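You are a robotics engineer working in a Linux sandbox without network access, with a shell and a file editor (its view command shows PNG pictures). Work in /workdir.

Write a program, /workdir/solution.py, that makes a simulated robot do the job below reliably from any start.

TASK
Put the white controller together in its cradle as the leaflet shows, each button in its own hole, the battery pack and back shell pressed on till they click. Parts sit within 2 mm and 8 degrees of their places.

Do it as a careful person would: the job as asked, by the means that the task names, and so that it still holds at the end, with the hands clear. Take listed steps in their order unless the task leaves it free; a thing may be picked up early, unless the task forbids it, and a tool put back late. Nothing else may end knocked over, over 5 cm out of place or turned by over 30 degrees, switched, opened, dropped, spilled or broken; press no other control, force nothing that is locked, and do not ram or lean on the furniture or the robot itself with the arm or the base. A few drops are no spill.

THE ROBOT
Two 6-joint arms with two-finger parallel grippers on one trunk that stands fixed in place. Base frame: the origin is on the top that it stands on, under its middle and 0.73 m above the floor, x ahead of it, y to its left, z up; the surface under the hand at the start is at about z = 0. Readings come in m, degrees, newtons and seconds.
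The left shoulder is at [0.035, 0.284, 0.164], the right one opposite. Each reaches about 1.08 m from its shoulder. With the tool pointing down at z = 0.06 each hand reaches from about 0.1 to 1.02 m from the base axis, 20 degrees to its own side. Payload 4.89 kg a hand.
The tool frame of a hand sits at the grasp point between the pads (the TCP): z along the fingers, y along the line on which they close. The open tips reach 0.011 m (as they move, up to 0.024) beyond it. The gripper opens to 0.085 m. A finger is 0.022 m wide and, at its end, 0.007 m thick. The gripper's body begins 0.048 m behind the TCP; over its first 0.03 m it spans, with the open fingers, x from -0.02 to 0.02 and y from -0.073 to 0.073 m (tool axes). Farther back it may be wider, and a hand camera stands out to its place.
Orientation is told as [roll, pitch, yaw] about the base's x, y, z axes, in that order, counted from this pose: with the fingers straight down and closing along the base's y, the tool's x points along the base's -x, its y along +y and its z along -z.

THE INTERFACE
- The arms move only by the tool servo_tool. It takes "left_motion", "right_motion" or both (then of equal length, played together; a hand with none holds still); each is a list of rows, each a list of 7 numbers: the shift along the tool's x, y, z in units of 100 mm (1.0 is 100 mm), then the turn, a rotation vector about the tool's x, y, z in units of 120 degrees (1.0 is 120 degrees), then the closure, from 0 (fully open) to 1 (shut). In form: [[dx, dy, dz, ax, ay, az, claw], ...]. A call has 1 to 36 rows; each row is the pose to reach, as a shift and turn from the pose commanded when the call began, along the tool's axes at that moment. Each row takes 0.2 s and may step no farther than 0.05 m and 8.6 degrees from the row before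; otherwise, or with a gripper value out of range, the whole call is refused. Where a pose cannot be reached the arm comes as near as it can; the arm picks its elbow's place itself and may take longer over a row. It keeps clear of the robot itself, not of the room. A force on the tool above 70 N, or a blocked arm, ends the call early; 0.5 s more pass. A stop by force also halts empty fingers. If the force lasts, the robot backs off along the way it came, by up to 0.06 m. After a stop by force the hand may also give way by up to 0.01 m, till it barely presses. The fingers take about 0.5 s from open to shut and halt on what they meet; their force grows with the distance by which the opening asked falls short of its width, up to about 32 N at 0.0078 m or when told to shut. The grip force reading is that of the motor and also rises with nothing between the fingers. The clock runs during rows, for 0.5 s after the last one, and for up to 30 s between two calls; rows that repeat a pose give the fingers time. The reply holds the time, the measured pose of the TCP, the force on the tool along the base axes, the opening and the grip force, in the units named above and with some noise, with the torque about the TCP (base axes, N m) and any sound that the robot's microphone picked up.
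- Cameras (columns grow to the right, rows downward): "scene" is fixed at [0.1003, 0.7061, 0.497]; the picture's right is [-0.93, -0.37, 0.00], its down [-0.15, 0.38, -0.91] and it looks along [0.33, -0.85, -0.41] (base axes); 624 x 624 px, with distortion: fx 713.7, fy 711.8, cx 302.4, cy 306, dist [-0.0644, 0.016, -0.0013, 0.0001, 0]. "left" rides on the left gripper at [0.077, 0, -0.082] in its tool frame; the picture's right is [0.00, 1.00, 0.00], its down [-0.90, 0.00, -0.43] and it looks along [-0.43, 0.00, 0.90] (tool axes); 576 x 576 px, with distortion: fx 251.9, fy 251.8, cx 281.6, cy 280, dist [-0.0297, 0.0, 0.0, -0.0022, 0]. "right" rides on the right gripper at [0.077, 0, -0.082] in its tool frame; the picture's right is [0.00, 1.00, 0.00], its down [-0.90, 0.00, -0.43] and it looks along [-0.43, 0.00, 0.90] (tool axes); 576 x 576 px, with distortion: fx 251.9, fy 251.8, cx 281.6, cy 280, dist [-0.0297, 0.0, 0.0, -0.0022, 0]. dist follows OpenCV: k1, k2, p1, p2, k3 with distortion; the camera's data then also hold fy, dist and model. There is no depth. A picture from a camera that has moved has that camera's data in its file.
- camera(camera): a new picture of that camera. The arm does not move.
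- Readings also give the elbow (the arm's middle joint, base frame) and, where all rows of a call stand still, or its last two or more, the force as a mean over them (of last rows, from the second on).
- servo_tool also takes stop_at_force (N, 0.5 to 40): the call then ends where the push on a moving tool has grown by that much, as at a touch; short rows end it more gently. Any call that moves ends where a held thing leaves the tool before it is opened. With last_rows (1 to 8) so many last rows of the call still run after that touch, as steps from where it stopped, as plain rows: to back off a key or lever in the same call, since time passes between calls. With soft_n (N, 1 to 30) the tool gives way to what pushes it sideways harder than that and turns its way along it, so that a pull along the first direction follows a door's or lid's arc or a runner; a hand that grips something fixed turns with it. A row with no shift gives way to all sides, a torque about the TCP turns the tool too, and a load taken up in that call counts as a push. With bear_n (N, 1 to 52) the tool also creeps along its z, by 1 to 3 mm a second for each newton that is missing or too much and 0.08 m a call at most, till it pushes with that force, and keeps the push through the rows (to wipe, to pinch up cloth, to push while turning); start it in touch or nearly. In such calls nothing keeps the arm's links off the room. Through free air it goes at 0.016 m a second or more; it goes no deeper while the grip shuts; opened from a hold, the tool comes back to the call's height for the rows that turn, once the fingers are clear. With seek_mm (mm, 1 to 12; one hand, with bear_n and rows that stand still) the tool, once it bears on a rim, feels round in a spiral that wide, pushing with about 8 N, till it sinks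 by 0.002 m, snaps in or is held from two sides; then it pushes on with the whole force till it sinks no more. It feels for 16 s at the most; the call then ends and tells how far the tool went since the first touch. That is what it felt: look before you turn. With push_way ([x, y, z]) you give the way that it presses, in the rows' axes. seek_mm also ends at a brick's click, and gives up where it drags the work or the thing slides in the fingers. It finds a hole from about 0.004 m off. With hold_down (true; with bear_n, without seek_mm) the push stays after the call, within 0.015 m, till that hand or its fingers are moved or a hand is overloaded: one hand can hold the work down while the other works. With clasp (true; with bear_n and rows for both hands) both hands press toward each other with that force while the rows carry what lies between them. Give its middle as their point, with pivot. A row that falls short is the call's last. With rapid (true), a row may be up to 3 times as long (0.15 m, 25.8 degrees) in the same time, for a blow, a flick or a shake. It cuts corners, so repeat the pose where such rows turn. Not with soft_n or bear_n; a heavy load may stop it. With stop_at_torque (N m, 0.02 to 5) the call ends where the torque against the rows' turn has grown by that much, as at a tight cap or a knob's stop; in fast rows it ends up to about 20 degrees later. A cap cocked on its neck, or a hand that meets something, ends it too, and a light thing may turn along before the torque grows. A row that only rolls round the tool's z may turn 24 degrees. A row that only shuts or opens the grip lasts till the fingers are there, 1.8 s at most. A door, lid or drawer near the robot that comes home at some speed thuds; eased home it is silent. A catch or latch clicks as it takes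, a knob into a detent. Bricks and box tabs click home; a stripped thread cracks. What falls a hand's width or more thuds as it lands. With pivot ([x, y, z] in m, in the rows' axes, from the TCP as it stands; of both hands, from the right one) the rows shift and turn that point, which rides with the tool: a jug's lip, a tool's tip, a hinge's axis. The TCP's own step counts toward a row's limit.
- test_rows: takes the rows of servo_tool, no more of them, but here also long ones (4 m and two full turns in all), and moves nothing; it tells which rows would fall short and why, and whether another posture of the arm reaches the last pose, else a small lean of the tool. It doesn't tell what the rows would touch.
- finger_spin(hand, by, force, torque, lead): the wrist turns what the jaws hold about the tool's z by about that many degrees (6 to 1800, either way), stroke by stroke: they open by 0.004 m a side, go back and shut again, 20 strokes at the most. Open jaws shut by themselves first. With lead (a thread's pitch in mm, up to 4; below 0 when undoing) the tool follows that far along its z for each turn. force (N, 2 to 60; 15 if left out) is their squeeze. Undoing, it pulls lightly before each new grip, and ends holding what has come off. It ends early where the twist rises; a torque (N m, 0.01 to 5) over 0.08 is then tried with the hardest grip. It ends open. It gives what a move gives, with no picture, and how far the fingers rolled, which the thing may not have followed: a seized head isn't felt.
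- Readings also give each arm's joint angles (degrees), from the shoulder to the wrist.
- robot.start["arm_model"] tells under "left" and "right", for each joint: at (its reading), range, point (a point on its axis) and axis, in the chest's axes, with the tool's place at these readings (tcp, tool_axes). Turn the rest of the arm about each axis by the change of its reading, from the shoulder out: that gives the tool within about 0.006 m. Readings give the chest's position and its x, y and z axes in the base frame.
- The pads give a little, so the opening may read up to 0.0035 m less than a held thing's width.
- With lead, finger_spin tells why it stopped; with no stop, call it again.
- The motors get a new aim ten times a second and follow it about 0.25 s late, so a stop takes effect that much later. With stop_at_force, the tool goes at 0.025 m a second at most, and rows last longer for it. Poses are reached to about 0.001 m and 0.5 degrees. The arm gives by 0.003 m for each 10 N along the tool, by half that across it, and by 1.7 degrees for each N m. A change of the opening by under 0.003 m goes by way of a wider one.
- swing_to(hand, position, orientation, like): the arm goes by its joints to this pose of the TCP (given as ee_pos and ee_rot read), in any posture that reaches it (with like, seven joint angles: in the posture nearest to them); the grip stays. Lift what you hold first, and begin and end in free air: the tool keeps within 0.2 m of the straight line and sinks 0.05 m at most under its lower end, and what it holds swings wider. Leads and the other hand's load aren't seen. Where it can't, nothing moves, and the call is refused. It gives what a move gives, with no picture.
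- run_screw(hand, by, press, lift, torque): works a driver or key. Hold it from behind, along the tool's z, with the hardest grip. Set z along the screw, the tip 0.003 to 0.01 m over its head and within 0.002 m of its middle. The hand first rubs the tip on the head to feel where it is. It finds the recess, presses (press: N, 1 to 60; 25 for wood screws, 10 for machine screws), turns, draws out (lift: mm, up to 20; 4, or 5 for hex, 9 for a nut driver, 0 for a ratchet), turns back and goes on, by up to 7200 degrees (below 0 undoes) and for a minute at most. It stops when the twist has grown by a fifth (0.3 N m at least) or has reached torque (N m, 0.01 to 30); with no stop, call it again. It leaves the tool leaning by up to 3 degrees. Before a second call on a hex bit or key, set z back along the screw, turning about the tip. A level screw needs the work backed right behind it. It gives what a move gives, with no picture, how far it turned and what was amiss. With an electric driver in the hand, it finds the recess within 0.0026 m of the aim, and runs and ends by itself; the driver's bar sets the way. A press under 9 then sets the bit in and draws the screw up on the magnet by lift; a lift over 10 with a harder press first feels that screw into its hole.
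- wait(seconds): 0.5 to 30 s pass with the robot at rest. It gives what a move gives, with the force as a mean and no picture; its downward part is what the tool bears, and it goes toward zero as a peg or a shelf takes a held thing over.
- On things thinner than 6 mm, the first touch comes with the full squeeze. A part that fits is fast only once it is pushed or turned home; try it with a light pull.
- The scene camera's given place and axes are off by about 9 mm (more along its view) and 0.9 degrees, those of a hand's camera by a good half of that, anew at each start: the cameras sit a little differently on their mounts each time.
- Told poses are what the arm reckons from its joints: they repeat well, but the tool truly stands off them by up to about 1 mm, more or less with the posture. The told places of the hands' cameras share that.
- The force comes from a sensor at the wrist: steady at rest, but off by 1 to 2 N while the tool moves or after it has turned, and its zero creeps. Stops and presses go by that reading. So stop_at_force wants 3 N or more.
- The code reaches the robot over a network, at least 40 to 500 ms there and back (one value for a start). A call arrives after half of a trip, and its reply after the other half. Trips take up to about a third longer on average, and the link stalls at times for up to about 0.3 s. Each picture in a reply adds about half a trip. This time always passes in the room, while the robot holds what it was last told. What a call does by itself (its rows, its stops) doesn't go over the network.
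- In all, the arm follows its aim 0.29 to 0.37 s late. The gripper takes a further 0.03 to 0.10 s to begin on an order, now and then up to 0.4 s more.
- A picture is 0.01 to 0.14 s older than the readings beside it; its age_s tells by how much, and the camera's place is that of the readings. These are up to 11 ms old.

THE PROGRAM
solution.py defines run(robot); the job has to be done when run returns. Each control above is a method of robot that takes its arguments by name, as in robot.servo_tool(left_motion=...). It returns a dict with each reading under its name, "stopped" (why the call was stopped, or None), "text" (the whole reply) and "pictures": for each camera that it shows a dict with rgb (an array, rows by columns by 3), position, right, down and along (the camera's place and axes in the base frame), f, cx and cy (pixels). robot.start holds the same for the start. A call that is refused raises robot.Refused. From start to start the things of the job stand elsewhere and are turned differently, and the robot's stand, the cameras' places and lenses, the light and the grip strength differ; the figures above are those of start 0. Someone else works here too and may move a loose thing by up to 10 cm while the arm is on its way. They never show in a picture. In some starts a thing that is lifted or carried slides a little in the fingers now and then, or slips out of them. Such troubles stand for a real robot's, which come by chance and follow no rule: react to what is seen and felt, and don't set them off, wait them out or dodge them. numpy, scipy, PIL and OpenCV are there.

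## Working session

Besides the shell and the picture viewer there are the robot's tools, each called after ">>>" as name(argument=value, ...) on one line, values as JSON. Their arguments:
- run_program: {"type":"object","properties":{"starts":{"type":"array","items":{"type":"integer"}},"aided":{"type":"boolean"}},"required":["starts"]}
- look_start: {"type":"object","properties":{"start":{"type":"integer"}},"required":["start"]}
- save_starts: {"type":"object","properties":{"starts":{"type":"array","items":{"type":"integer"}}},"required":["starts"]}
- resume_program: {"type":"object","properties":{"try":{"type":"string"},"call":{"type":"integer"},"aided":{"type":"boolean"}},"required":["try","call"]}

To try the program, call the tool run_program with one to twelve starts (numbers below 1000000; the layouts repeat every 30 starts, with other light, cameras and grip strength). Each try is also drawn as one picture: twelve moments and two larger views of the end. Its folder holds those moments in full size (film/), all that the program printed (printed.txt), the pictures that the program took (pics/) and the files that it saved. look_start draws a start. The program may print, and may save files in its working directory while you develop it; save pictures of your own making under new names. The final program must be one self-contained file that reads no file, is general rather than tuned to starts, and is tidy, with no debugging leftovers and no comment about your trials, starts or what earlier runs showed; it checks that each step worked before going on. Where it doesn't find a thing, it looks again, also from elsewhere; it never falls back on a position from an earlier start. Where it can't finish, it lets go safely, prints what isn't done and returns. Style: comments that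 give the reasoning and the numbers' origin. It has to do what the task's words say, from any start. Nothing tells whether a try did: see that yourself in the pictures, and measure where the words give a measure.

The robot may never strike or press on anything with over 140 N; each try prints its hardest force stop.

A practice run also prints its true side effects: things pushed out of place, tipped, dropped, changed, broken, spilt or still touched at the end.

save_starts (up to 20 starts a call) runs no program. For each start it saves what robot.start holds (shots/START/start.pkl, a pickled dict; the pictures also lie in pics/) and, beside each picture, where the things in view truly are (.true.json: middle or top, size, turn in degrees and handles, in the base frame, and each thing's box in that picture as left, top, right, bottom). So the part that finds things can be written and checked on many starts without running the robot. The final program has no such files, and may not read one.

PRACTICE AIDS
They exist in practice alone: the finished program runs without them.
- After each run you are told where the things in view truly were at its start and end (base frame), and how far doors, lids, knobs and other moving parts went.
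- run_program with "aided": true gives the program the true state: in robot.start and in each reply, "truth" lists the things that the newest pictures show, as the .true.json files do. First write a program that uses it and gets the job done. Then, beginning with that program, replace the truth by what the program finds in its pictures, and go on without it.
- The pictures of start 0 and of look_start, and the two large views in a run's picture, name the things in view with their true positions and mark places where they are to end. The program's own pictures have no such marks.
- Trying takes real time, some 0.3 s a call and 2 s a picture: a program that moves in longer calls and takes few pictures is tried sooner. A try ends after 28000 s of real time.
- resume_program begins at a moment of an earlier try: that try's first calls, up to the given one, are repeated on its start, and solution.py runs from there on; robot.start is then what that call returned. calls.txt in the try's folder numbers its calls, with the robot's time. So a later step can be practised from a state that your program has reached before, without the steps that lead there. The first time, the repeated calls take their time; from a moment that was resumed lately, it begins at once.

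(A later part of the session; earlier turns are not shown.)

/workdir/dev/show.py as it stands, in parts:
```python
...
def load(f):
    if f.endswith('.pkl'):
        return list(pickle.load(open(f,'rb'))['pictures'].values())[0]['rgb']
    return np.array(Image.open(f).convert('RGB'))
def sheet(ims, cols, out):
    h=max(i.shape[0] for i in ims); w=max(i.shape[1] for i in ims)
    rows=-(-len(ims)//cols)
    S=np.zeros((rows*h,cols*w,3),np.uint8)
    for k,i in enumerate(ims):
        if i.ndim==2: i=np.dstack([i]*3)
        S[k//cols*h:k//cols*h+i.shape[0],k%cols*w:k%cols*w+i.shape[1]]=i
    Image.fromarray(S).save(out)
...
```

```bash
cd /workdir && grep -E "^(left|right) t=|^TOUCH|topped|short" runs/003_start9/printed.txt | sed -e 's/real [0-9.]* //; s/F \[[^]]*\] gap [0-9.]* //; s/  */ /g' | head -62 | cut -c1-200; grep TOUCH runs/003_start9/printed.txt
```

```text
left t=3.0 p [0.35 0.4996 0.3498] err [ 0. -0.4 -0.2] [-0.1 -0.2 -0. ] stop None [] [-42.0, -31.0, 0.0, 111.7, 80.8, 89.7, -42.1]
right t=5.4 p [ 0.3496 -0.5002 0.3502] err [-0.4 -0.2 0.2] [ 0.2 -0.2 0. ] stop None [] [-42.2, -31.0, 0.0, 111.6, 80.7, 89.7, -42.2]
right t=8.2 p [ 0.2988 -0.1146 0.2998] err [-1.2 0.4 -0.2] [-0.3 0. 0. ] stop None [] [31.9, -17.3, 0.0, 111.3, 93.9, 90.3, 31.9]
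right t=10.0 p [ 0.334 -0.1154 0.1995] err [-0.3 -0.4 0.02] [0. 0. 0.] stop None [] [29.0, -10.7, 0.0, 121.6, 110.9, 90.0, 29.0]
right t=12.2 p [ 0.3597 -0.115 0.1031] err [-0.48 0. 0.21] [0. 0. 0.] stop None [] [27.2, -0.1, 0.0, 128.6, 128.5, 90.0, 27.2]
right t=14.2 p [ 0.3752 -0.115 0.0814] err [0.05 0. 0.53] [0.19 0. 0.05] stop None [] [22.8, 8.6, 0.0, 120.2, 114.9, 84.1, 22.0]
right t=16.9 p [ 0.3494 -0.1149 0.0904] err [0.09 0.1 0.25] [ 0.27 -0. 0.03] stop None [] [36.4, 0.5, 0.0, 142.9, 164.1, 104.4, 33.8]
right t=18.9 p [ 0.3557 -0.0755 0.0826] err [-0.03 -0.5 0.11] [ 0.18 -0. -0.02] stop None [] [40.8, 6.4, 0.0, 137.8, 163.7, 105.9, 38.1]
right t=20.9 p [ 0.3557 -0.1545 0.0829] err [-0.03 0.5 0.41] [ 0.27 -0. 0.03] stop None [] [29.7, -1.9, 0.0, 147.7, 167.9, 101.9, 27.4]
right t=23.3 p [ 0.3639 -0.0703 0.0888] err [-0.16 -0.3 0.4 ] [-0. -0.1 -0.2] stop None [] [32.2, 6.2, 0.0, 124.5, 130.9, 90.0, 32.4]
right t=25.5 p [ 0.3642 -0.1599 0.0885] err [0.14 0.1 0.1 ] [-0. -0.2 -0.1] stop None [] [21.0, -2.4, 0.0, 133.7, 131.4, 90.0, 21.1]
right t=28.2 p [ 0.3491 -0.0877 0.1028] err [ 0.1 0.3 -0.09] [ 0.14 -0.14 0.1 ] stop None [] [31.2, 1.7, 0.0, 126.9, 128.7, 90.0, -13.8]
right t=31.0 p [ 0.3215 -0.0766 0.1029] err [-0.5 0.22 0.01] [ 0.2 -0.2 -0.1] stop None [] [34.6, 0.4, 0.0, 128.2, 128.9, 90.0, -55.3]
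right t=33.4 p [ 0.3224 -0.1001 0.1062] err [0.4 0.45 0.73] [-0.1 -0.18 -0.18] stop None [] [16.6, -9.3, 0.0, 143.1, 141.5, 66.3, -71.7]
right t=36.5 p [ 0.2951 -0.0879 0.1028] err [ 0.1 0.1 -0.09] [-0.07 0.07 0.1 ] stop None [] [35.5, -3.1, 0.0, 131.4, 128.3, 90.0, -99.6]
right t=40.0 p [ 0.3453 -0.0915 0.1227] err [-0.04 0.16 0.49] [-0.14 -0.14 -0.2 ] stop None [] [31.2, -1.0, 0.0, 125.9, 125.0, 90.2, -13.6]
right t=43.7 p [ 0.3493 -0.1417 0.1027] err [ 0.3 0.3 -0.19] [0.14 0. 0.1 ] stop None [] [24.3, -4.0, 0.0, 132.4, 128.5, 89.9, 69.2]
right t=46.5 p [ 0.3215 -0.153 0.1029] err [-0.5 0.18 0.01] [-0. 0.1 0.1] stop None [] [24.5, -8.2, 0.0, 135.9, 127.6, 90.0, 114.5]
right t=49.1 p [ 0.3217 -0.1292 0.1058] err [-0.3 0.25 0.33] [ 0.2 -0.09 0.14] stop None [] [39.8, 5.5, 0.0, 121.0, 110.2, 108.9, 132.5]
right t=52.1 p [ 0.2952 -0.142 0.1034] err [ 0.2 -0. 0.51] [ 0.07 -0.07 -0.2 ] stop None [] [28.1, -10.0, 0.0, 137.3, 127.4, 90.0, 163.3]
right t=53.8 p [ 0.2927 -0.1395 0.1032] err [-0.05 0.04 0.31] [ 0.06 -0.08 -0. ] stop None [] [28.7, -9.9, 0.0, 137.2, 127.4, 90.0, 168.7]
right t=56.6 p [ 0.3003 -0.1149 0.2001] err [0.3 0.1 0.1] [-0.13 0.18 0.1 ] stop None [] [31.6, -14.1, 0.0, 124.0, 109.8, 90.0, 111.5]
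right t=59.6 p [ 0.3004 -0.1149 0.1998] err [ 0.4 0.1 -0.2] [-0.1 -0.1 0.1] stop None [] [31.7, -14.1, 0.0, 124.2, 110.0, 90.2, 31.6]
right t=62.6 p [ 0.3494 -0.5003 0.3498] err [-0.6 -0.3 -0.2] [ 0.1 -0.1 0. ] stop None [] [-42.1, -30.9, 0.0, 111.7, 80.8, 89.9, -42.1]
left t=66.8 p [ 0.2995 -0.115 0.2994] err [-0.5 -0. -0.6] [0.1 0. 0. ] stop None [] [52.7, 10.9, 0.0, 84.8, 95.7, 90.1, 52.7]
left t=68.7 p [ 0.3346 -0.1146 0.1996] err [0.3 0.4 0.12] [0. 0. 0.] stop None [] [49.9, 15.9, 0.0, 93.6, 109.5, 90.0, 49.9]
left t=70.8 p [ 0.3603 -0.1149 0.1028] err [ 0.12 0.1 -0.09] [0. 0. 0.] stop None [] [48.1, 23.2, 0.0, 99.2, 122.4, 90.0, 48.1]
left t=72.8 p [ 0.3754 -0.1148 0.0813] err [0.25 0.2 0.43] [-0.1 -0.1 -0.07] stop None [] [42.9, 29.0, 0.0, 92.0, 110.0, 79.8, 41.9]
left t=75.7 p [ 0.3493 -0.1148 0.0905] err [-0.01 0.2 0.35] [-0.09 0. -0.04] stop None [] [57.0, 23.3, 0.0, 110.0, 147.6, 110.7, 54.4]
left t=77.6 p [ 0.3555 -0.0745 0.0825] err [-0.23 0.5 0.01] [-0.09 0.1 -0.04] stop None [] [54.0, 20.6, 0.0, 116.3, 152.3, 109.9, 51.2]
left t=79.8 p [ 0.3561 -0.1545 0.0825] err [0.37 0.5 0.01] [-0.09 0.1 -0.04] stop None [] [58.6, 28.2, 0.0, 103.4, 145.3, 111.0, 56.0]
left t=82.1 p [ 0.364 -0.0698 0.0887] err [-0.06 0.2 0.3 ] [ 0. -0.1 0.2] stop None [] [44.8, 20.0, 0.0, 106.4, 126.4, 90.1, 44.9]
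left t=84.4 p [ 0.364 -0.16 0.0886] err [-0.06 0. 0.2 ] [ 0. -0.1 0.2] stop None [] [50.6, 29.1, 0.0, 92.4, 121.5, 90.1, 50.8]
left t=87.2 p [ 0.3487 -0.0877 0.1027] err [-0.3 0.3 -0.19] [-0. -0. 0.1] stop None [] [47.1, 19.8, 0.0, 104.2, 124.0, 90.0, 92.2]
left t=90.0 p [ 0.322 -0.0768 0.103 ] err [0. 0.02 0.11] [-0.1 0. -0.3] stop None [] [48.4, 17.0, 0.0, 108.1, 125.2, 90.0, 138.1]
left t=92.4 p [ 0.3218 -0.1009 0.1051] err [-0.2 -0.35 -0.37] [ 0.1 -0.09 0.06] stop None [] [55.8, 30.6, 0.0, 85.1, 94.5, 103.9, 148.5]
left t=94.7 p [ 0.3027 -0.0901 0.1035] err [ 7.7 -2.1 0.61] [ 5.95 2.53 -11.59] stop None [] [51.8, 20.0, 0.0, 102.2, 116.2, 92.3, 175.4]
left t=98.4 p [ 0.3521 -0.1053 0.119 ] err [ 6.76 -13.64 -3.21] [ 5.89 2.59 -11.8 ] stop None [] [49.1, 23.2, 0.0, 94.9, 112.2, 92.5, 82.3]
left t=102.0 p [ 0.3449 -0.1534 0.0953] err [ -4.1 -11.4 -7.59] [ 5.8 2.4 -11.68] stop None [] [52.4, 29.5, 0.0, 89.2, 112.8, 92.2, -4.2]
left t=104.9 p [ 0.3161 -0.1591 0.0963] err [-5.9 -5.92 -6.59] [ 5.71 2.63 -11.64] stop None [] [54.6, 28.6, 0.0, 90.4, 113.0, 91.8, -46.9]
left t=107.3 p [ 0.3208 -0.1363 0.1013] err [-1.2 -6.85 -4.17] [ 5.76 2.55 -11.64] stop None [] [45.1, 19.6, 0.0, 110.0, 138.3, 72.1, -54.5]
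left t=110.2 p [ 0.2918 -0.1431 0.0988] err [-3.2 -1.1 -4.09] [ 5.76 2.76 -11.61] stop None [] [55.6, 25.6, 0.0, 94.7, 114.1, 91.6, -91.0]
left t=112.8 p [ 0.2851 -0.1211 0.1006] err [ 0.7 0.53 -2.29] [ 5.64 2.52 -11.7 ] stop None [] [54.9, 22.6, 0.0, 98.9, 115.6, 91.8, -126.7]
left t=116.4 p [ 0.3058 -0.1275 0.1968] err [ 5.8 -12.5 -3.2] [ 5.63 2.62 -11.58] stop None [] [53.7, 19.0, 0.0, 88.5, 101.6, 91.9, -37.8]
left t=119.2 p [ 0.3056 -0.1275 0.1978] err [ 5.6 -12.5 -2.2] [ 5.58 2.46 -11.53] stop None [] [53.7, 18.9, 0.0, 88.6, 101.7, 91.9, 42.3]
left t=123.2 p [0.4835 0.4465 0.4021] err [133.5 -53.5 52.1] [ 5.39 2.47 -11.72] stop None [] [-18.5, -10.4, 0.0, 91.5, 81.0, 95.9, -30.2]
left t=125.7 p [0.5258 0.3855 0.0922] err [105.8 -34.5 42.2] [ 5.69 2.54 -11.73] stop None [] [-9.2, 7.7, 0.0, 122.0, 128.7, 96.1, -20.8]
left t=127.5 p [0.5252 0.3876 0.0746] err [105.2 -32.4 42.6] [ 5.58 2.45 -11.73] stop None [] [-9.5, 9.4, 0.0, 123.4, 132.0, 96.0, -21.1]
left t=134.1 p [0.5244 0.3901 0.0479] err [104.4 -29.9 42.9] [ 5.58 2.45 -11.73] stop None [] [-9.8, 12.4, 0.0, 125.1, 136.6, 96.0, -21.5]
TOUCH 0 0.0852 [0.5244 0.3901 0.048 ] [ 0.3 -0.2 0.1] 0.1
left t=136.3 p [0.5244 0.3879 0.0746] err [104.4 -32.1 42.6] [ 5.57 2.35 -11.72] stop None [] [-9.5, 9.3, 0.0, 123.6, 132.1, 96.0, -21.2]
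left t=138.4 p [0.525 0.387 0.0743] err [105. -33. 42.3] [ 5.58 2.45 -11.73] stop None [] [-9.4, 9.4, 0.0, 123.4, 132.0, 96.0, -21.1]
left t=145.0 p [0.5244 0.39 0.048 ] err [104.4 -30. 43. ] [ 5.58 2.45 -11.73] stop None [] [-9.8, 12.4, 0.0, 125.1, 136.6, 96.0, -21.5]
TOUCH 0.2 0.0684 [0.5245 0.3901 0.0481] [-0.1 -0.4 1.1] 0.1
left t=147.3 p [0.5244 0.3878 0.0745] err [104.4 -32.2 42.5] [ 5.57 2.35 -11.72] stop None [] [-9.5, 9.3, 0.0, 123.5, 132.1, 96.0, -21.2]
left t=149.3 p [0.5245 0.3878 0.0744] err [104.5 -32.2 42.4] [ 5.58 2.45 -11.73] stop None [] [-9.5, 9.4, 0.0, 123.5, 132.0, 96.0, -21.2]
left t=155.9 p [0.524 0.3907 0.0481] err [104. -29.3 43.1] [ 5.58 2.45 -11.73] stop None [] [-9.9, 12.3, 0.0, 125.2, 136.7, 96.0, -21.6]
TOUCH 0.4 0.0511 [0.5241 0.3908 0.0482] [ 0. -0.3 -0.6] 0.1
left t=158.2 p [0.5248 0.3875 0.0746] err [104.8 -32.5 42.6] [ 5.67 2.34 -11.73] stop None [] [-9.5, 9.3, 0.0, 123.5, 132.0, 96.1, -21.1]
left t=160.4 p [0.5249 0.3875 0.0745] err [104.9 -32.5 42.5] [ 5.58 2.45 -11.73] stop None [] [-9.5, 9.4, 0.0, 123.5, 132.0, 96.0, -21.1]
left t=167.2 p [0.5244 0.3904 0.0476] err [104.4 -29.6 42.6] [ 5.58 2.45 -11.73] stop None [] [-9.8, 12.5, 0.0, 125.1, 136.7, 96.0, -21.5]
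TOUCH 0.5 0.0425 [0.5245 0.3905 0.0478] [0.6 0. 0.2] 0.1
TOUCH 0 0.0852 [0.5244 0.3901 0.048 ] [ 0.3 -0.2  0.1] 0.1
TOUCH 0.2 0.0684 [0.5245 0.3901 0.0481] [-0.1 -0.4  1.1] 0.1
TOUCH 0.4 0.0511 [0.5241 0.3908 0.0482] [ 0.  -0.3 -0.6] 0.1
TOUCH 0.5 0.0425 [0.5245 0.3905 0.0478] [0.6 0.  0.2] 0.1
TOUCH 0.6 0.0343 [0.524  0.3905 0.0478] [0.3 0.8 0.7] 0.1
TOUCH 0.7 0.0252 [0.524  0.3902 0.0475] [ 0.  -0.4  0.6] 0.2
TOUCH 0.8 0.0173 [0.5246 0.3901 0.048 ] [0.5 0.  0.5] 0.0
TOUCH 0.85 0.0125 [0.5244 0.3902 0.0484] [0.4 0.  0.2] 0.1
TOUCH 0.9 0.0089 [0.5242 0.3904 0.0473] [0.9 0.6 0.2] 0.1
TOUCH 0.95 0.0036 [0.524  0.3898 0.0472] [-0.2 -0.4 -0.1] 0.1
TOUCH 1 0.0 [0.5241 0.3902 0.0479] [ 0.1  0.3 -0.4] 22.0
```

```bash
cd /workdir && python3 -c "
import pickle,cv2,numpy as np,glob,sys
sys.path.insert(0,'dev')
from base0 import *
np.set_printoptions(suppress=True,linewidth=200)
for f in sorted(glob.glob('runs/003_start9/[lr]*.pkl')):
    r=pickle.load(open(f,'rb')); p=list(r['pictures'].values())[0]
    P,R,g=r['ee']; cp,cR=r['cmd']
    print(f[-12:],np.round(R.T@(p['position']-P)*1000,2), np.round(R.T@p['along'],4),np.round(R.T@p['right'],4),'|',np.round(cR.T@(p['position']-cp)*1000,2), np.round(cR.T@p['along'],4))
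"; cd runs/003_start9; python3 ../../dev/show.py ../../v/a.png right_0[0-9].pkl right_1[0-5].pkl -c 4 -s 0.85 -r -b 0 0 576 400
```

```text
/left_00.pkl [ 75.3   0.2 -81.7] [-0.4306 -0.0005  0.9025] [-0.0007  1.      0.0002] | [ 75.     0.6  -81.82] [-0.4306 -0.0005  0.9025]
/left_01.pkl [ 75.5   0.4 -81.8] [-0.4307 -0.0007  0.9025] [-0.0009  1.      0.0003] | [ 75.38   0.5  -81.71] [-0.4307 -0.0007  0.9025]
/left_02.pkl [ 75.51   0.37 -81.94] [-0.4308 -0.001   0.9025] [0.0001 1.     0.0012] | [ 75.53   0.8  -82.29] [-0.4324 -0.0029  0.9017]
/left_03.pkl [ 75.27   0.06 -81.11] [-0.4299 -0.0002  0.9029] [-0.0008  1.     -0.0001] | [ 75.13   0.4  -81.43] [-0.4299 -0.0018  0.9029]
/left_04.pkl [ 75.19   0.06 -80.99] [-0.4309 -0.0006  0.9023] [-0.0007  1.      0.0003] | [ 75.26   0.7  -81.23] [-0.4294 -0.0022  0.9031]
/left_05.pkl [ 75.64   0.56 -80.97] [-0.4311 -0.0003  0.9023] [-0.0009  1.     -0.0001] | [ 75.16   1.2  -80.96] [-0.4295 -0.0019  0.903 ]
/left_06.pkl [ 75.06   0.16 -81.83] [-0.4304  0.0004  0.9026] [-0.0006  1.     -0.0007] | [ 75.26   0.1  -82.  ] [-0.432   0.0019  0.9018]
/left_07.pkl [ 75.36   0.16 -81.83] [-0.4305 -0.0002  0.9027] [-0.0008  1.     -0.0002] | [ 75.56  -0.1  -81.9 ] [-0.4321  0.0013  0.9019]
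/left_08.pkl [ 75.59  -0.93 -81.5 ] [-0.4305  0.0001  0.9026] [-0.0008  1.0001 -0.0005] | [ 75.58  -0.64 -81.31] [-0.4305  0.0008  0.9026]
/left_09.pkl [ 76.43  -2.   -81.57] [-0.4307  0.0012  0.9024] [0.005  1.     0.0009] | [ 76.28  -1.6  -81.81] [-0.4291 -0.001   0.9032]
/left_10.pkl [ 76.4   -1.56 -81.61] [-0.4303 -0.0008  0.9027] [-0.      1.      0.0009] | [ 77.01  -1.4  -81.29] [-0.4319 -0.001   0.9019]
/left_11.pkl [ 77.25  -1.53 -81.92] [-0.4298 -0.0007  0.9029] [-0.0007  1.      0.0004] | [ 90.64  14.14 -73.71] [-0.5084 -0.1331  0.8507]
/left_12.pkl [ 76.55   1.49 -82.04] [-0.4309 -0.0002  0.9024] [-0.0001  1.      0.0001] | [ 61.23   1.56 -82.01] [-0.3331 -0.0397  0.9421]
/left_13.pkl [ 77.4    1.37 -81.78] [-0.4305  0.0003  0.9026] [ 0.0004  1.     -0.0001] | [ 60.78  14.1  -81.91] [-0.3263 -0.1193  0.9377]
/left_14.pkl [ 77.41   1.2  -81.83] [-0.4305  0.0003  0.9026] [ 0.0001  1.     -0.0002] | [ 62.32  22.7  -80.84] [-0.3232 -0.1784  0.9294]
/left_15.pkl [ 78.4    0.61 -81.52] [-0.4301  0.0008  0.9028] [-0.0006  1.     -0.0011] | [ 69.71  23.19 -78.91] [-0.3784 -0.1771  0.9086]
/left_16.pkl [ 78.32  -0.61 -81.58] [-0.4298  0.      0.9029] [-0.0001  1.     -0.0001] | [ 78.83  23.41 -76.01] [-0.4346 -0.1823  0.8819]
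right_00.pkl [ 77.1   1.1 -80.7] [-0.4306  0.      0.9026] [-0.0005  1.     -0.0002] | [ 77.4    0.7  -80.72] [-0.4306  0.      0.9026]
right_01.pkl [ 76.9   1.1 -80.6] [-0.4308  0.0001  0.9024] [-0.0007  1.     -0.0005] | [ 77.38   1.1  -80.81] [-0.4308  0.0001  0.9024]
right_02.pkl [ 76.65   0.87 -80.5 ] [-0.4308 -0.0002  0.9023] [-0.001   1.     -0.0004] | [ 76.74   0.5  -81.03] [-0.4308  0.0033  0.9023]
right_03.pkl [ 77.37   1.24 -80.87] [-0.4307 -0.0015  0.9025] [-0.0007  1.      0.0012] | [ 77.18   1.1  -81.06] [-0.4307  0.0019  0.9025]
right_04.pkl [ 77.29   1.   -81.05] [-0.4303  0.0003  0.9026] [-0.0007  1.     -0.0006] | [ 77.27   0.4  -81.17] [-0.4303  0.0021  0.9026]
right_05.pkl [ 77.46   0.94 -80.91] [-0.4303 -0.0012  0.9026] [-0.0006  1.      0.0011] | [ 77.32   1.2  -81.3 ] [-0.4303  0.0022  0.9026]
right_06.pkl [ 77.16   0.93 -80.53] [-0.4318  0.0008  0.902 ] [ 0.0001  1.     -0.0008] | [ 77.46   0.9  -80.8 ] [-0.4334 -0.0007  0.9012]
right_07.pkl [ 77.02   1.17 -80.57] [-0.4304  0.0001  0.9027] [-0.0013  1.     -0.0006] | [ 77.16   1.4  -80.4 ] [-0.4335 -0.0007  0.9012]
right_08.pkl [ 76.44   0.77 -80.77] [-0.43   -0.0005  0.9029] [-0.0012  1.      0.0001] | [ 76.43   0.78 -80.41] [-0.4331  0.0002  0.9014]
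right_09.pkl [ 76.22  -0.02 -80.67] [-0.4297 -0.0013  0.903 ] [-0.0018  1.      0.0005] | [ 76.28   0.9  -80.41] [-0.4328 -0.0052  0.9015]
right_10.pkl [ 76.56  -0.06 -80.41] [-0.4297  0.0007  0.9029] [ 0.0004  1.     -0.0006] | [ 75.71  -0.   -81.01] [-0.4281 -0.0038  0.9037]
right_11.pkl [ 76.09  -0.72 -80.6 ] [-0.4297 -0.0007  0.903 ] [-0.0012  1.      0.0001] | [ 76.08  -1.13 -80.51] [-0.4297  0.0016  0.903 ]
right_12.pkl [ 77.43   0.06 -80.56] [-0.4311  0.0007  0.9023] [ 0.0003  1.0001 -0.0006] | [ 77.28   0.21 -80.51] [-0.4296  0.003   0.903 ]
right_13.pkl [ 77.8  -0.1 -80.5] [-0.4306 -0.0004  0.9026] [-0.0009  1.      0.0001] | [ 77.98  -0.6  -80.51] [-0.4306 -0.0012  0.9026]
right_14.pkl [ 78.25  -0.08 -80.99] [-0.4298 -0.0011  0.9029] [-0.0017  1.      0.0004] | [ 78.05  -0.7  -81.67] [-0.4266  0.0018  0.9044]
right_15.pkl [ 77.5   -0.84 -80.76] [-0.4299  0.0002  0.9029] [-0.0002  1.     -0.0003] | [ 77.49  -0.42 -81.41] [-0.4284 -0.0013  0.9036]
right_16.pkl [ 77.52  -0.74 -80.76] [-0.4301  0.0004  0.9029] [-0.0005  0.9999 -0.0005] | [ 77.36  -0.8  -81.21] [-0.4285  0.0004  0.9036]
```

View /workdir/v/a.png

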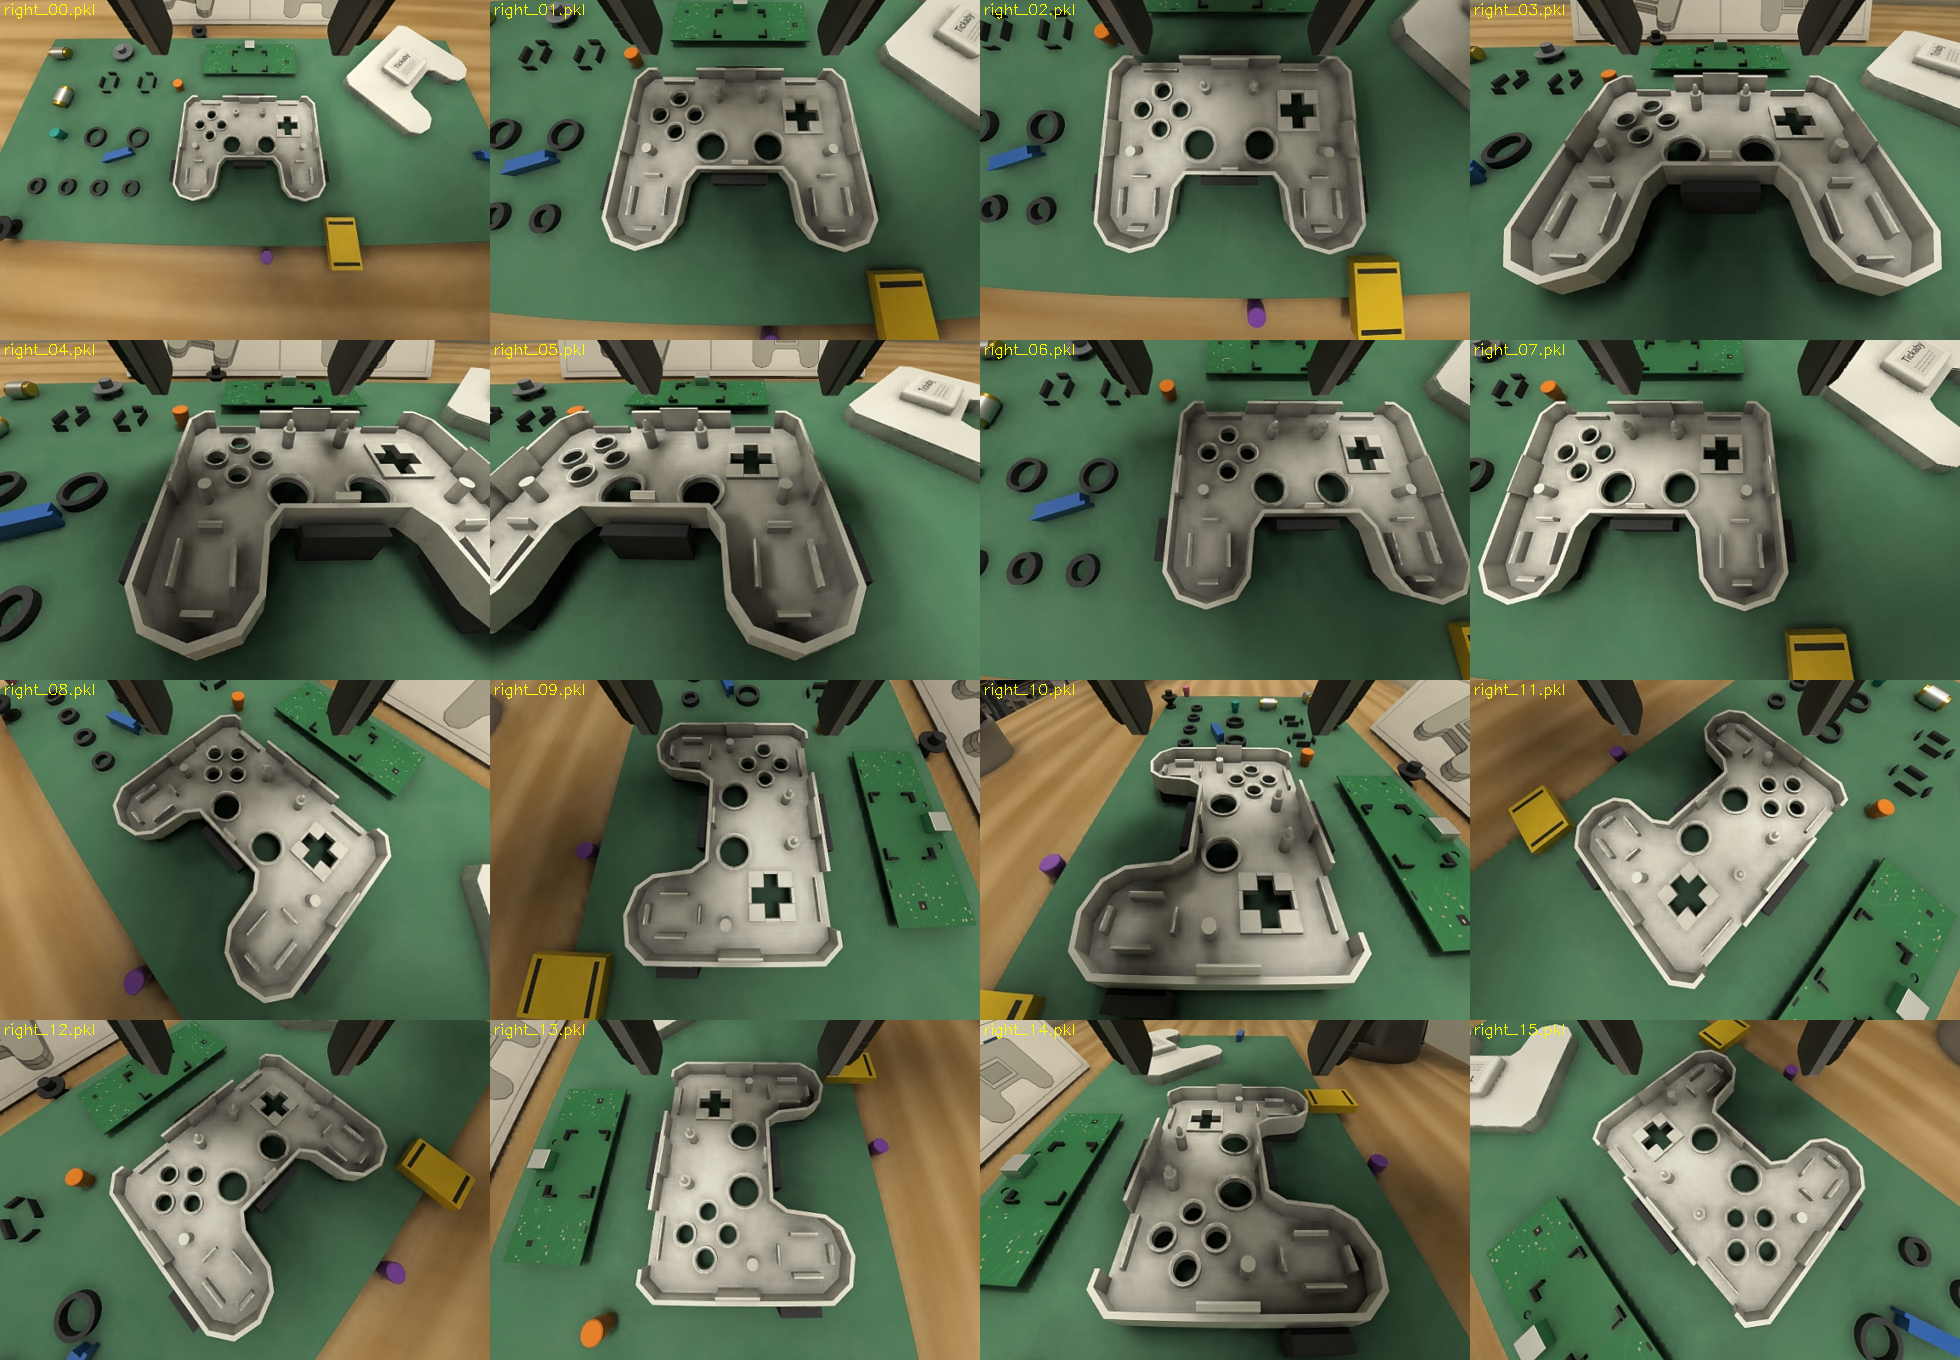

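```bash
cd /workdir && cat > dev/geo.py <<'EOF'
import pickle, numpy as np, cv2, sys, glob
from scipy.spatial.transform import Rotation as Rot
from scipy.optimize import least_squares
from scipy import ndimage as ndi
sys.path.insert(0,'/workdir/dev')
from show import sheet
np.set_printoptions(suppress=True,linewidth=200,precision=3)
a=np.radians(25.5)
MR=np.array([[0,1,0],[-np.cos(a),0,-np.sin(a)],[-np.sin(a),0,np.cos(a)]]).T
MP=np.array([77.,0,-82.])
class V:
    def __init__(s,f):
        r=pickle.load(open(f,'rb')); s.side=list(r['pictures'])[0]; s.p=p=r['pictures'][s.side]; s.rgb=p['rgb']; s.name=f.split('/')[-1]; s.r=r
        s.tR=np.array([p['right'],p['down'],p['along']]).T; s.tR=Rot.from_matrix(s.tR).as_matrix(); s.tP=p['position']*1000
        s.eP,s.eR=r['ee'][0]*1000,r['ee'][1]
        s.R,s.P=s.tR,s.tP
        s.g=cv2.cvtColor(s.rgb.astype(np.float32),cv2.COLOR_RGB2GRAY)
    def mount(s,m,mode='ee'):
        dR=Rot.from_rotvec(m[3:6],degrees=True).as_matrix()
        s.R=s.tR@dR
        Rt=s.tR@MR.T
        s.P=(s.eP+Rt@(MP+m[:3])) if mode=='ee' else s.tP+Rt@m[:3]
    def proj(s,X):
        p=s.p; c=(X-s.P)@s.R
        x,y=c[...,0]/c[...,2],c[...,1]/c[...,2]; k1,k2,p1,p2,k3=p['dist']; r=x*x+y*y; d=1+k1*r+k2*r*r
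        return np.stack([p['f']*(x*d+2*p1*x*y+p2*(r+2*x*x))+p['cx'],p['fy']*(y*d+p1*(r+2*y*y)+2*p2*x*y)+p['cy']],-1)
    def ortho(s,x0,x1,y0,y1,z,res=0.125,grid=10,O=(0,0)):
        xs=np.arange(x1,x0,-res); ys=np.arange(y1,y0,-res)
        Y,X=np.meshgrid(ys,xs); m=s.proj(np.stack([X+O[0],Y+O[1],np.full_like(X,z)],-1)).astype(np.float32)
        im=cv2.remap(s.rgb,m[...,0],m[...,1],cv2.INTER_CUBIC)
        if grid:
            o=im.copy()
            for x in np.arange(np.ceil(x0/grid)*grid,x1,grid):
                r=int(round((x1-x)/res)); cv2.line(o,(0,r),(9999,r),(255,0,0),1); cv2.putText(o,'%g'%x,(0,r-2),0,.45,(255,255,0),1); cv2.putText(im,'%g'%x,(0,r-2),0,.45,(255,255,0),1)
            for y in np.arange(np.ceil(y0/grid)*grid,y1,grid):
                c=int(round((y1-y)/res)); cv2.line(o,(c,0),(c,9999),(255,0,0),1); cv2.putText(o,'%g'%y,(c+2,12),0,.45,(255,255,0),1); cv2.putText(im,'%g'%y,(c+2,12),0,.45,(255,255,0),1)
            im=cv2.addWeighted(im,.6,o,.4,0)
        return im
def edges(v,X,T,sign,rng):
    u=v.proj(X); t=v.proj(X+T*0.05)-u; t/=np.linalg.norm(t,axis=1)[:,None]; n=np.stack([t[:,1],-t[:,0]],1)
    k=np.arange(-rng-1,rng+1.01,.25); q=u[:,None]+n[:,None]*k[None,:,None]
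    pr=ndi.map_coordinates(v.g,[q[...,1],q[...,0]],order=3,mode='nearest')
    d=(pr[:,4:]-pr[:,:-4]); d=np.where(sign[:,None]==0,abs(d),d*sign[:,None]); kk=k[2:-2]
    i=d[:,1:-1].argmax(1)+1; r=np.arange(len(i)); a,b,c=d[r,i-1],d[r,i],d[r,i+1]
    off=kk[i]+.25*(a-c)/(2*(a-2*b+c)-1e-9)
    ok=(b>=a)&(b>=c)&(b>12)&(u>6).all(1)&(u[:,0]<570)&(u[:,1]<330)
    return u+n*off[:,None],n,ok,b
EOF
python3 -c "
import sys; sys.path.insert(0,'dev')
from geo import *
v=V('runs/003_start9/right_02.pkl')
sheet([v.ortho(-80,55,-90,90,50,O=(330,-115))],1,'v/a.png')
sheet([v.ortho(-80,55,-90,90,35,O=(330,-115))],1,'v/b.png')
"
```

```text
(no output)
```

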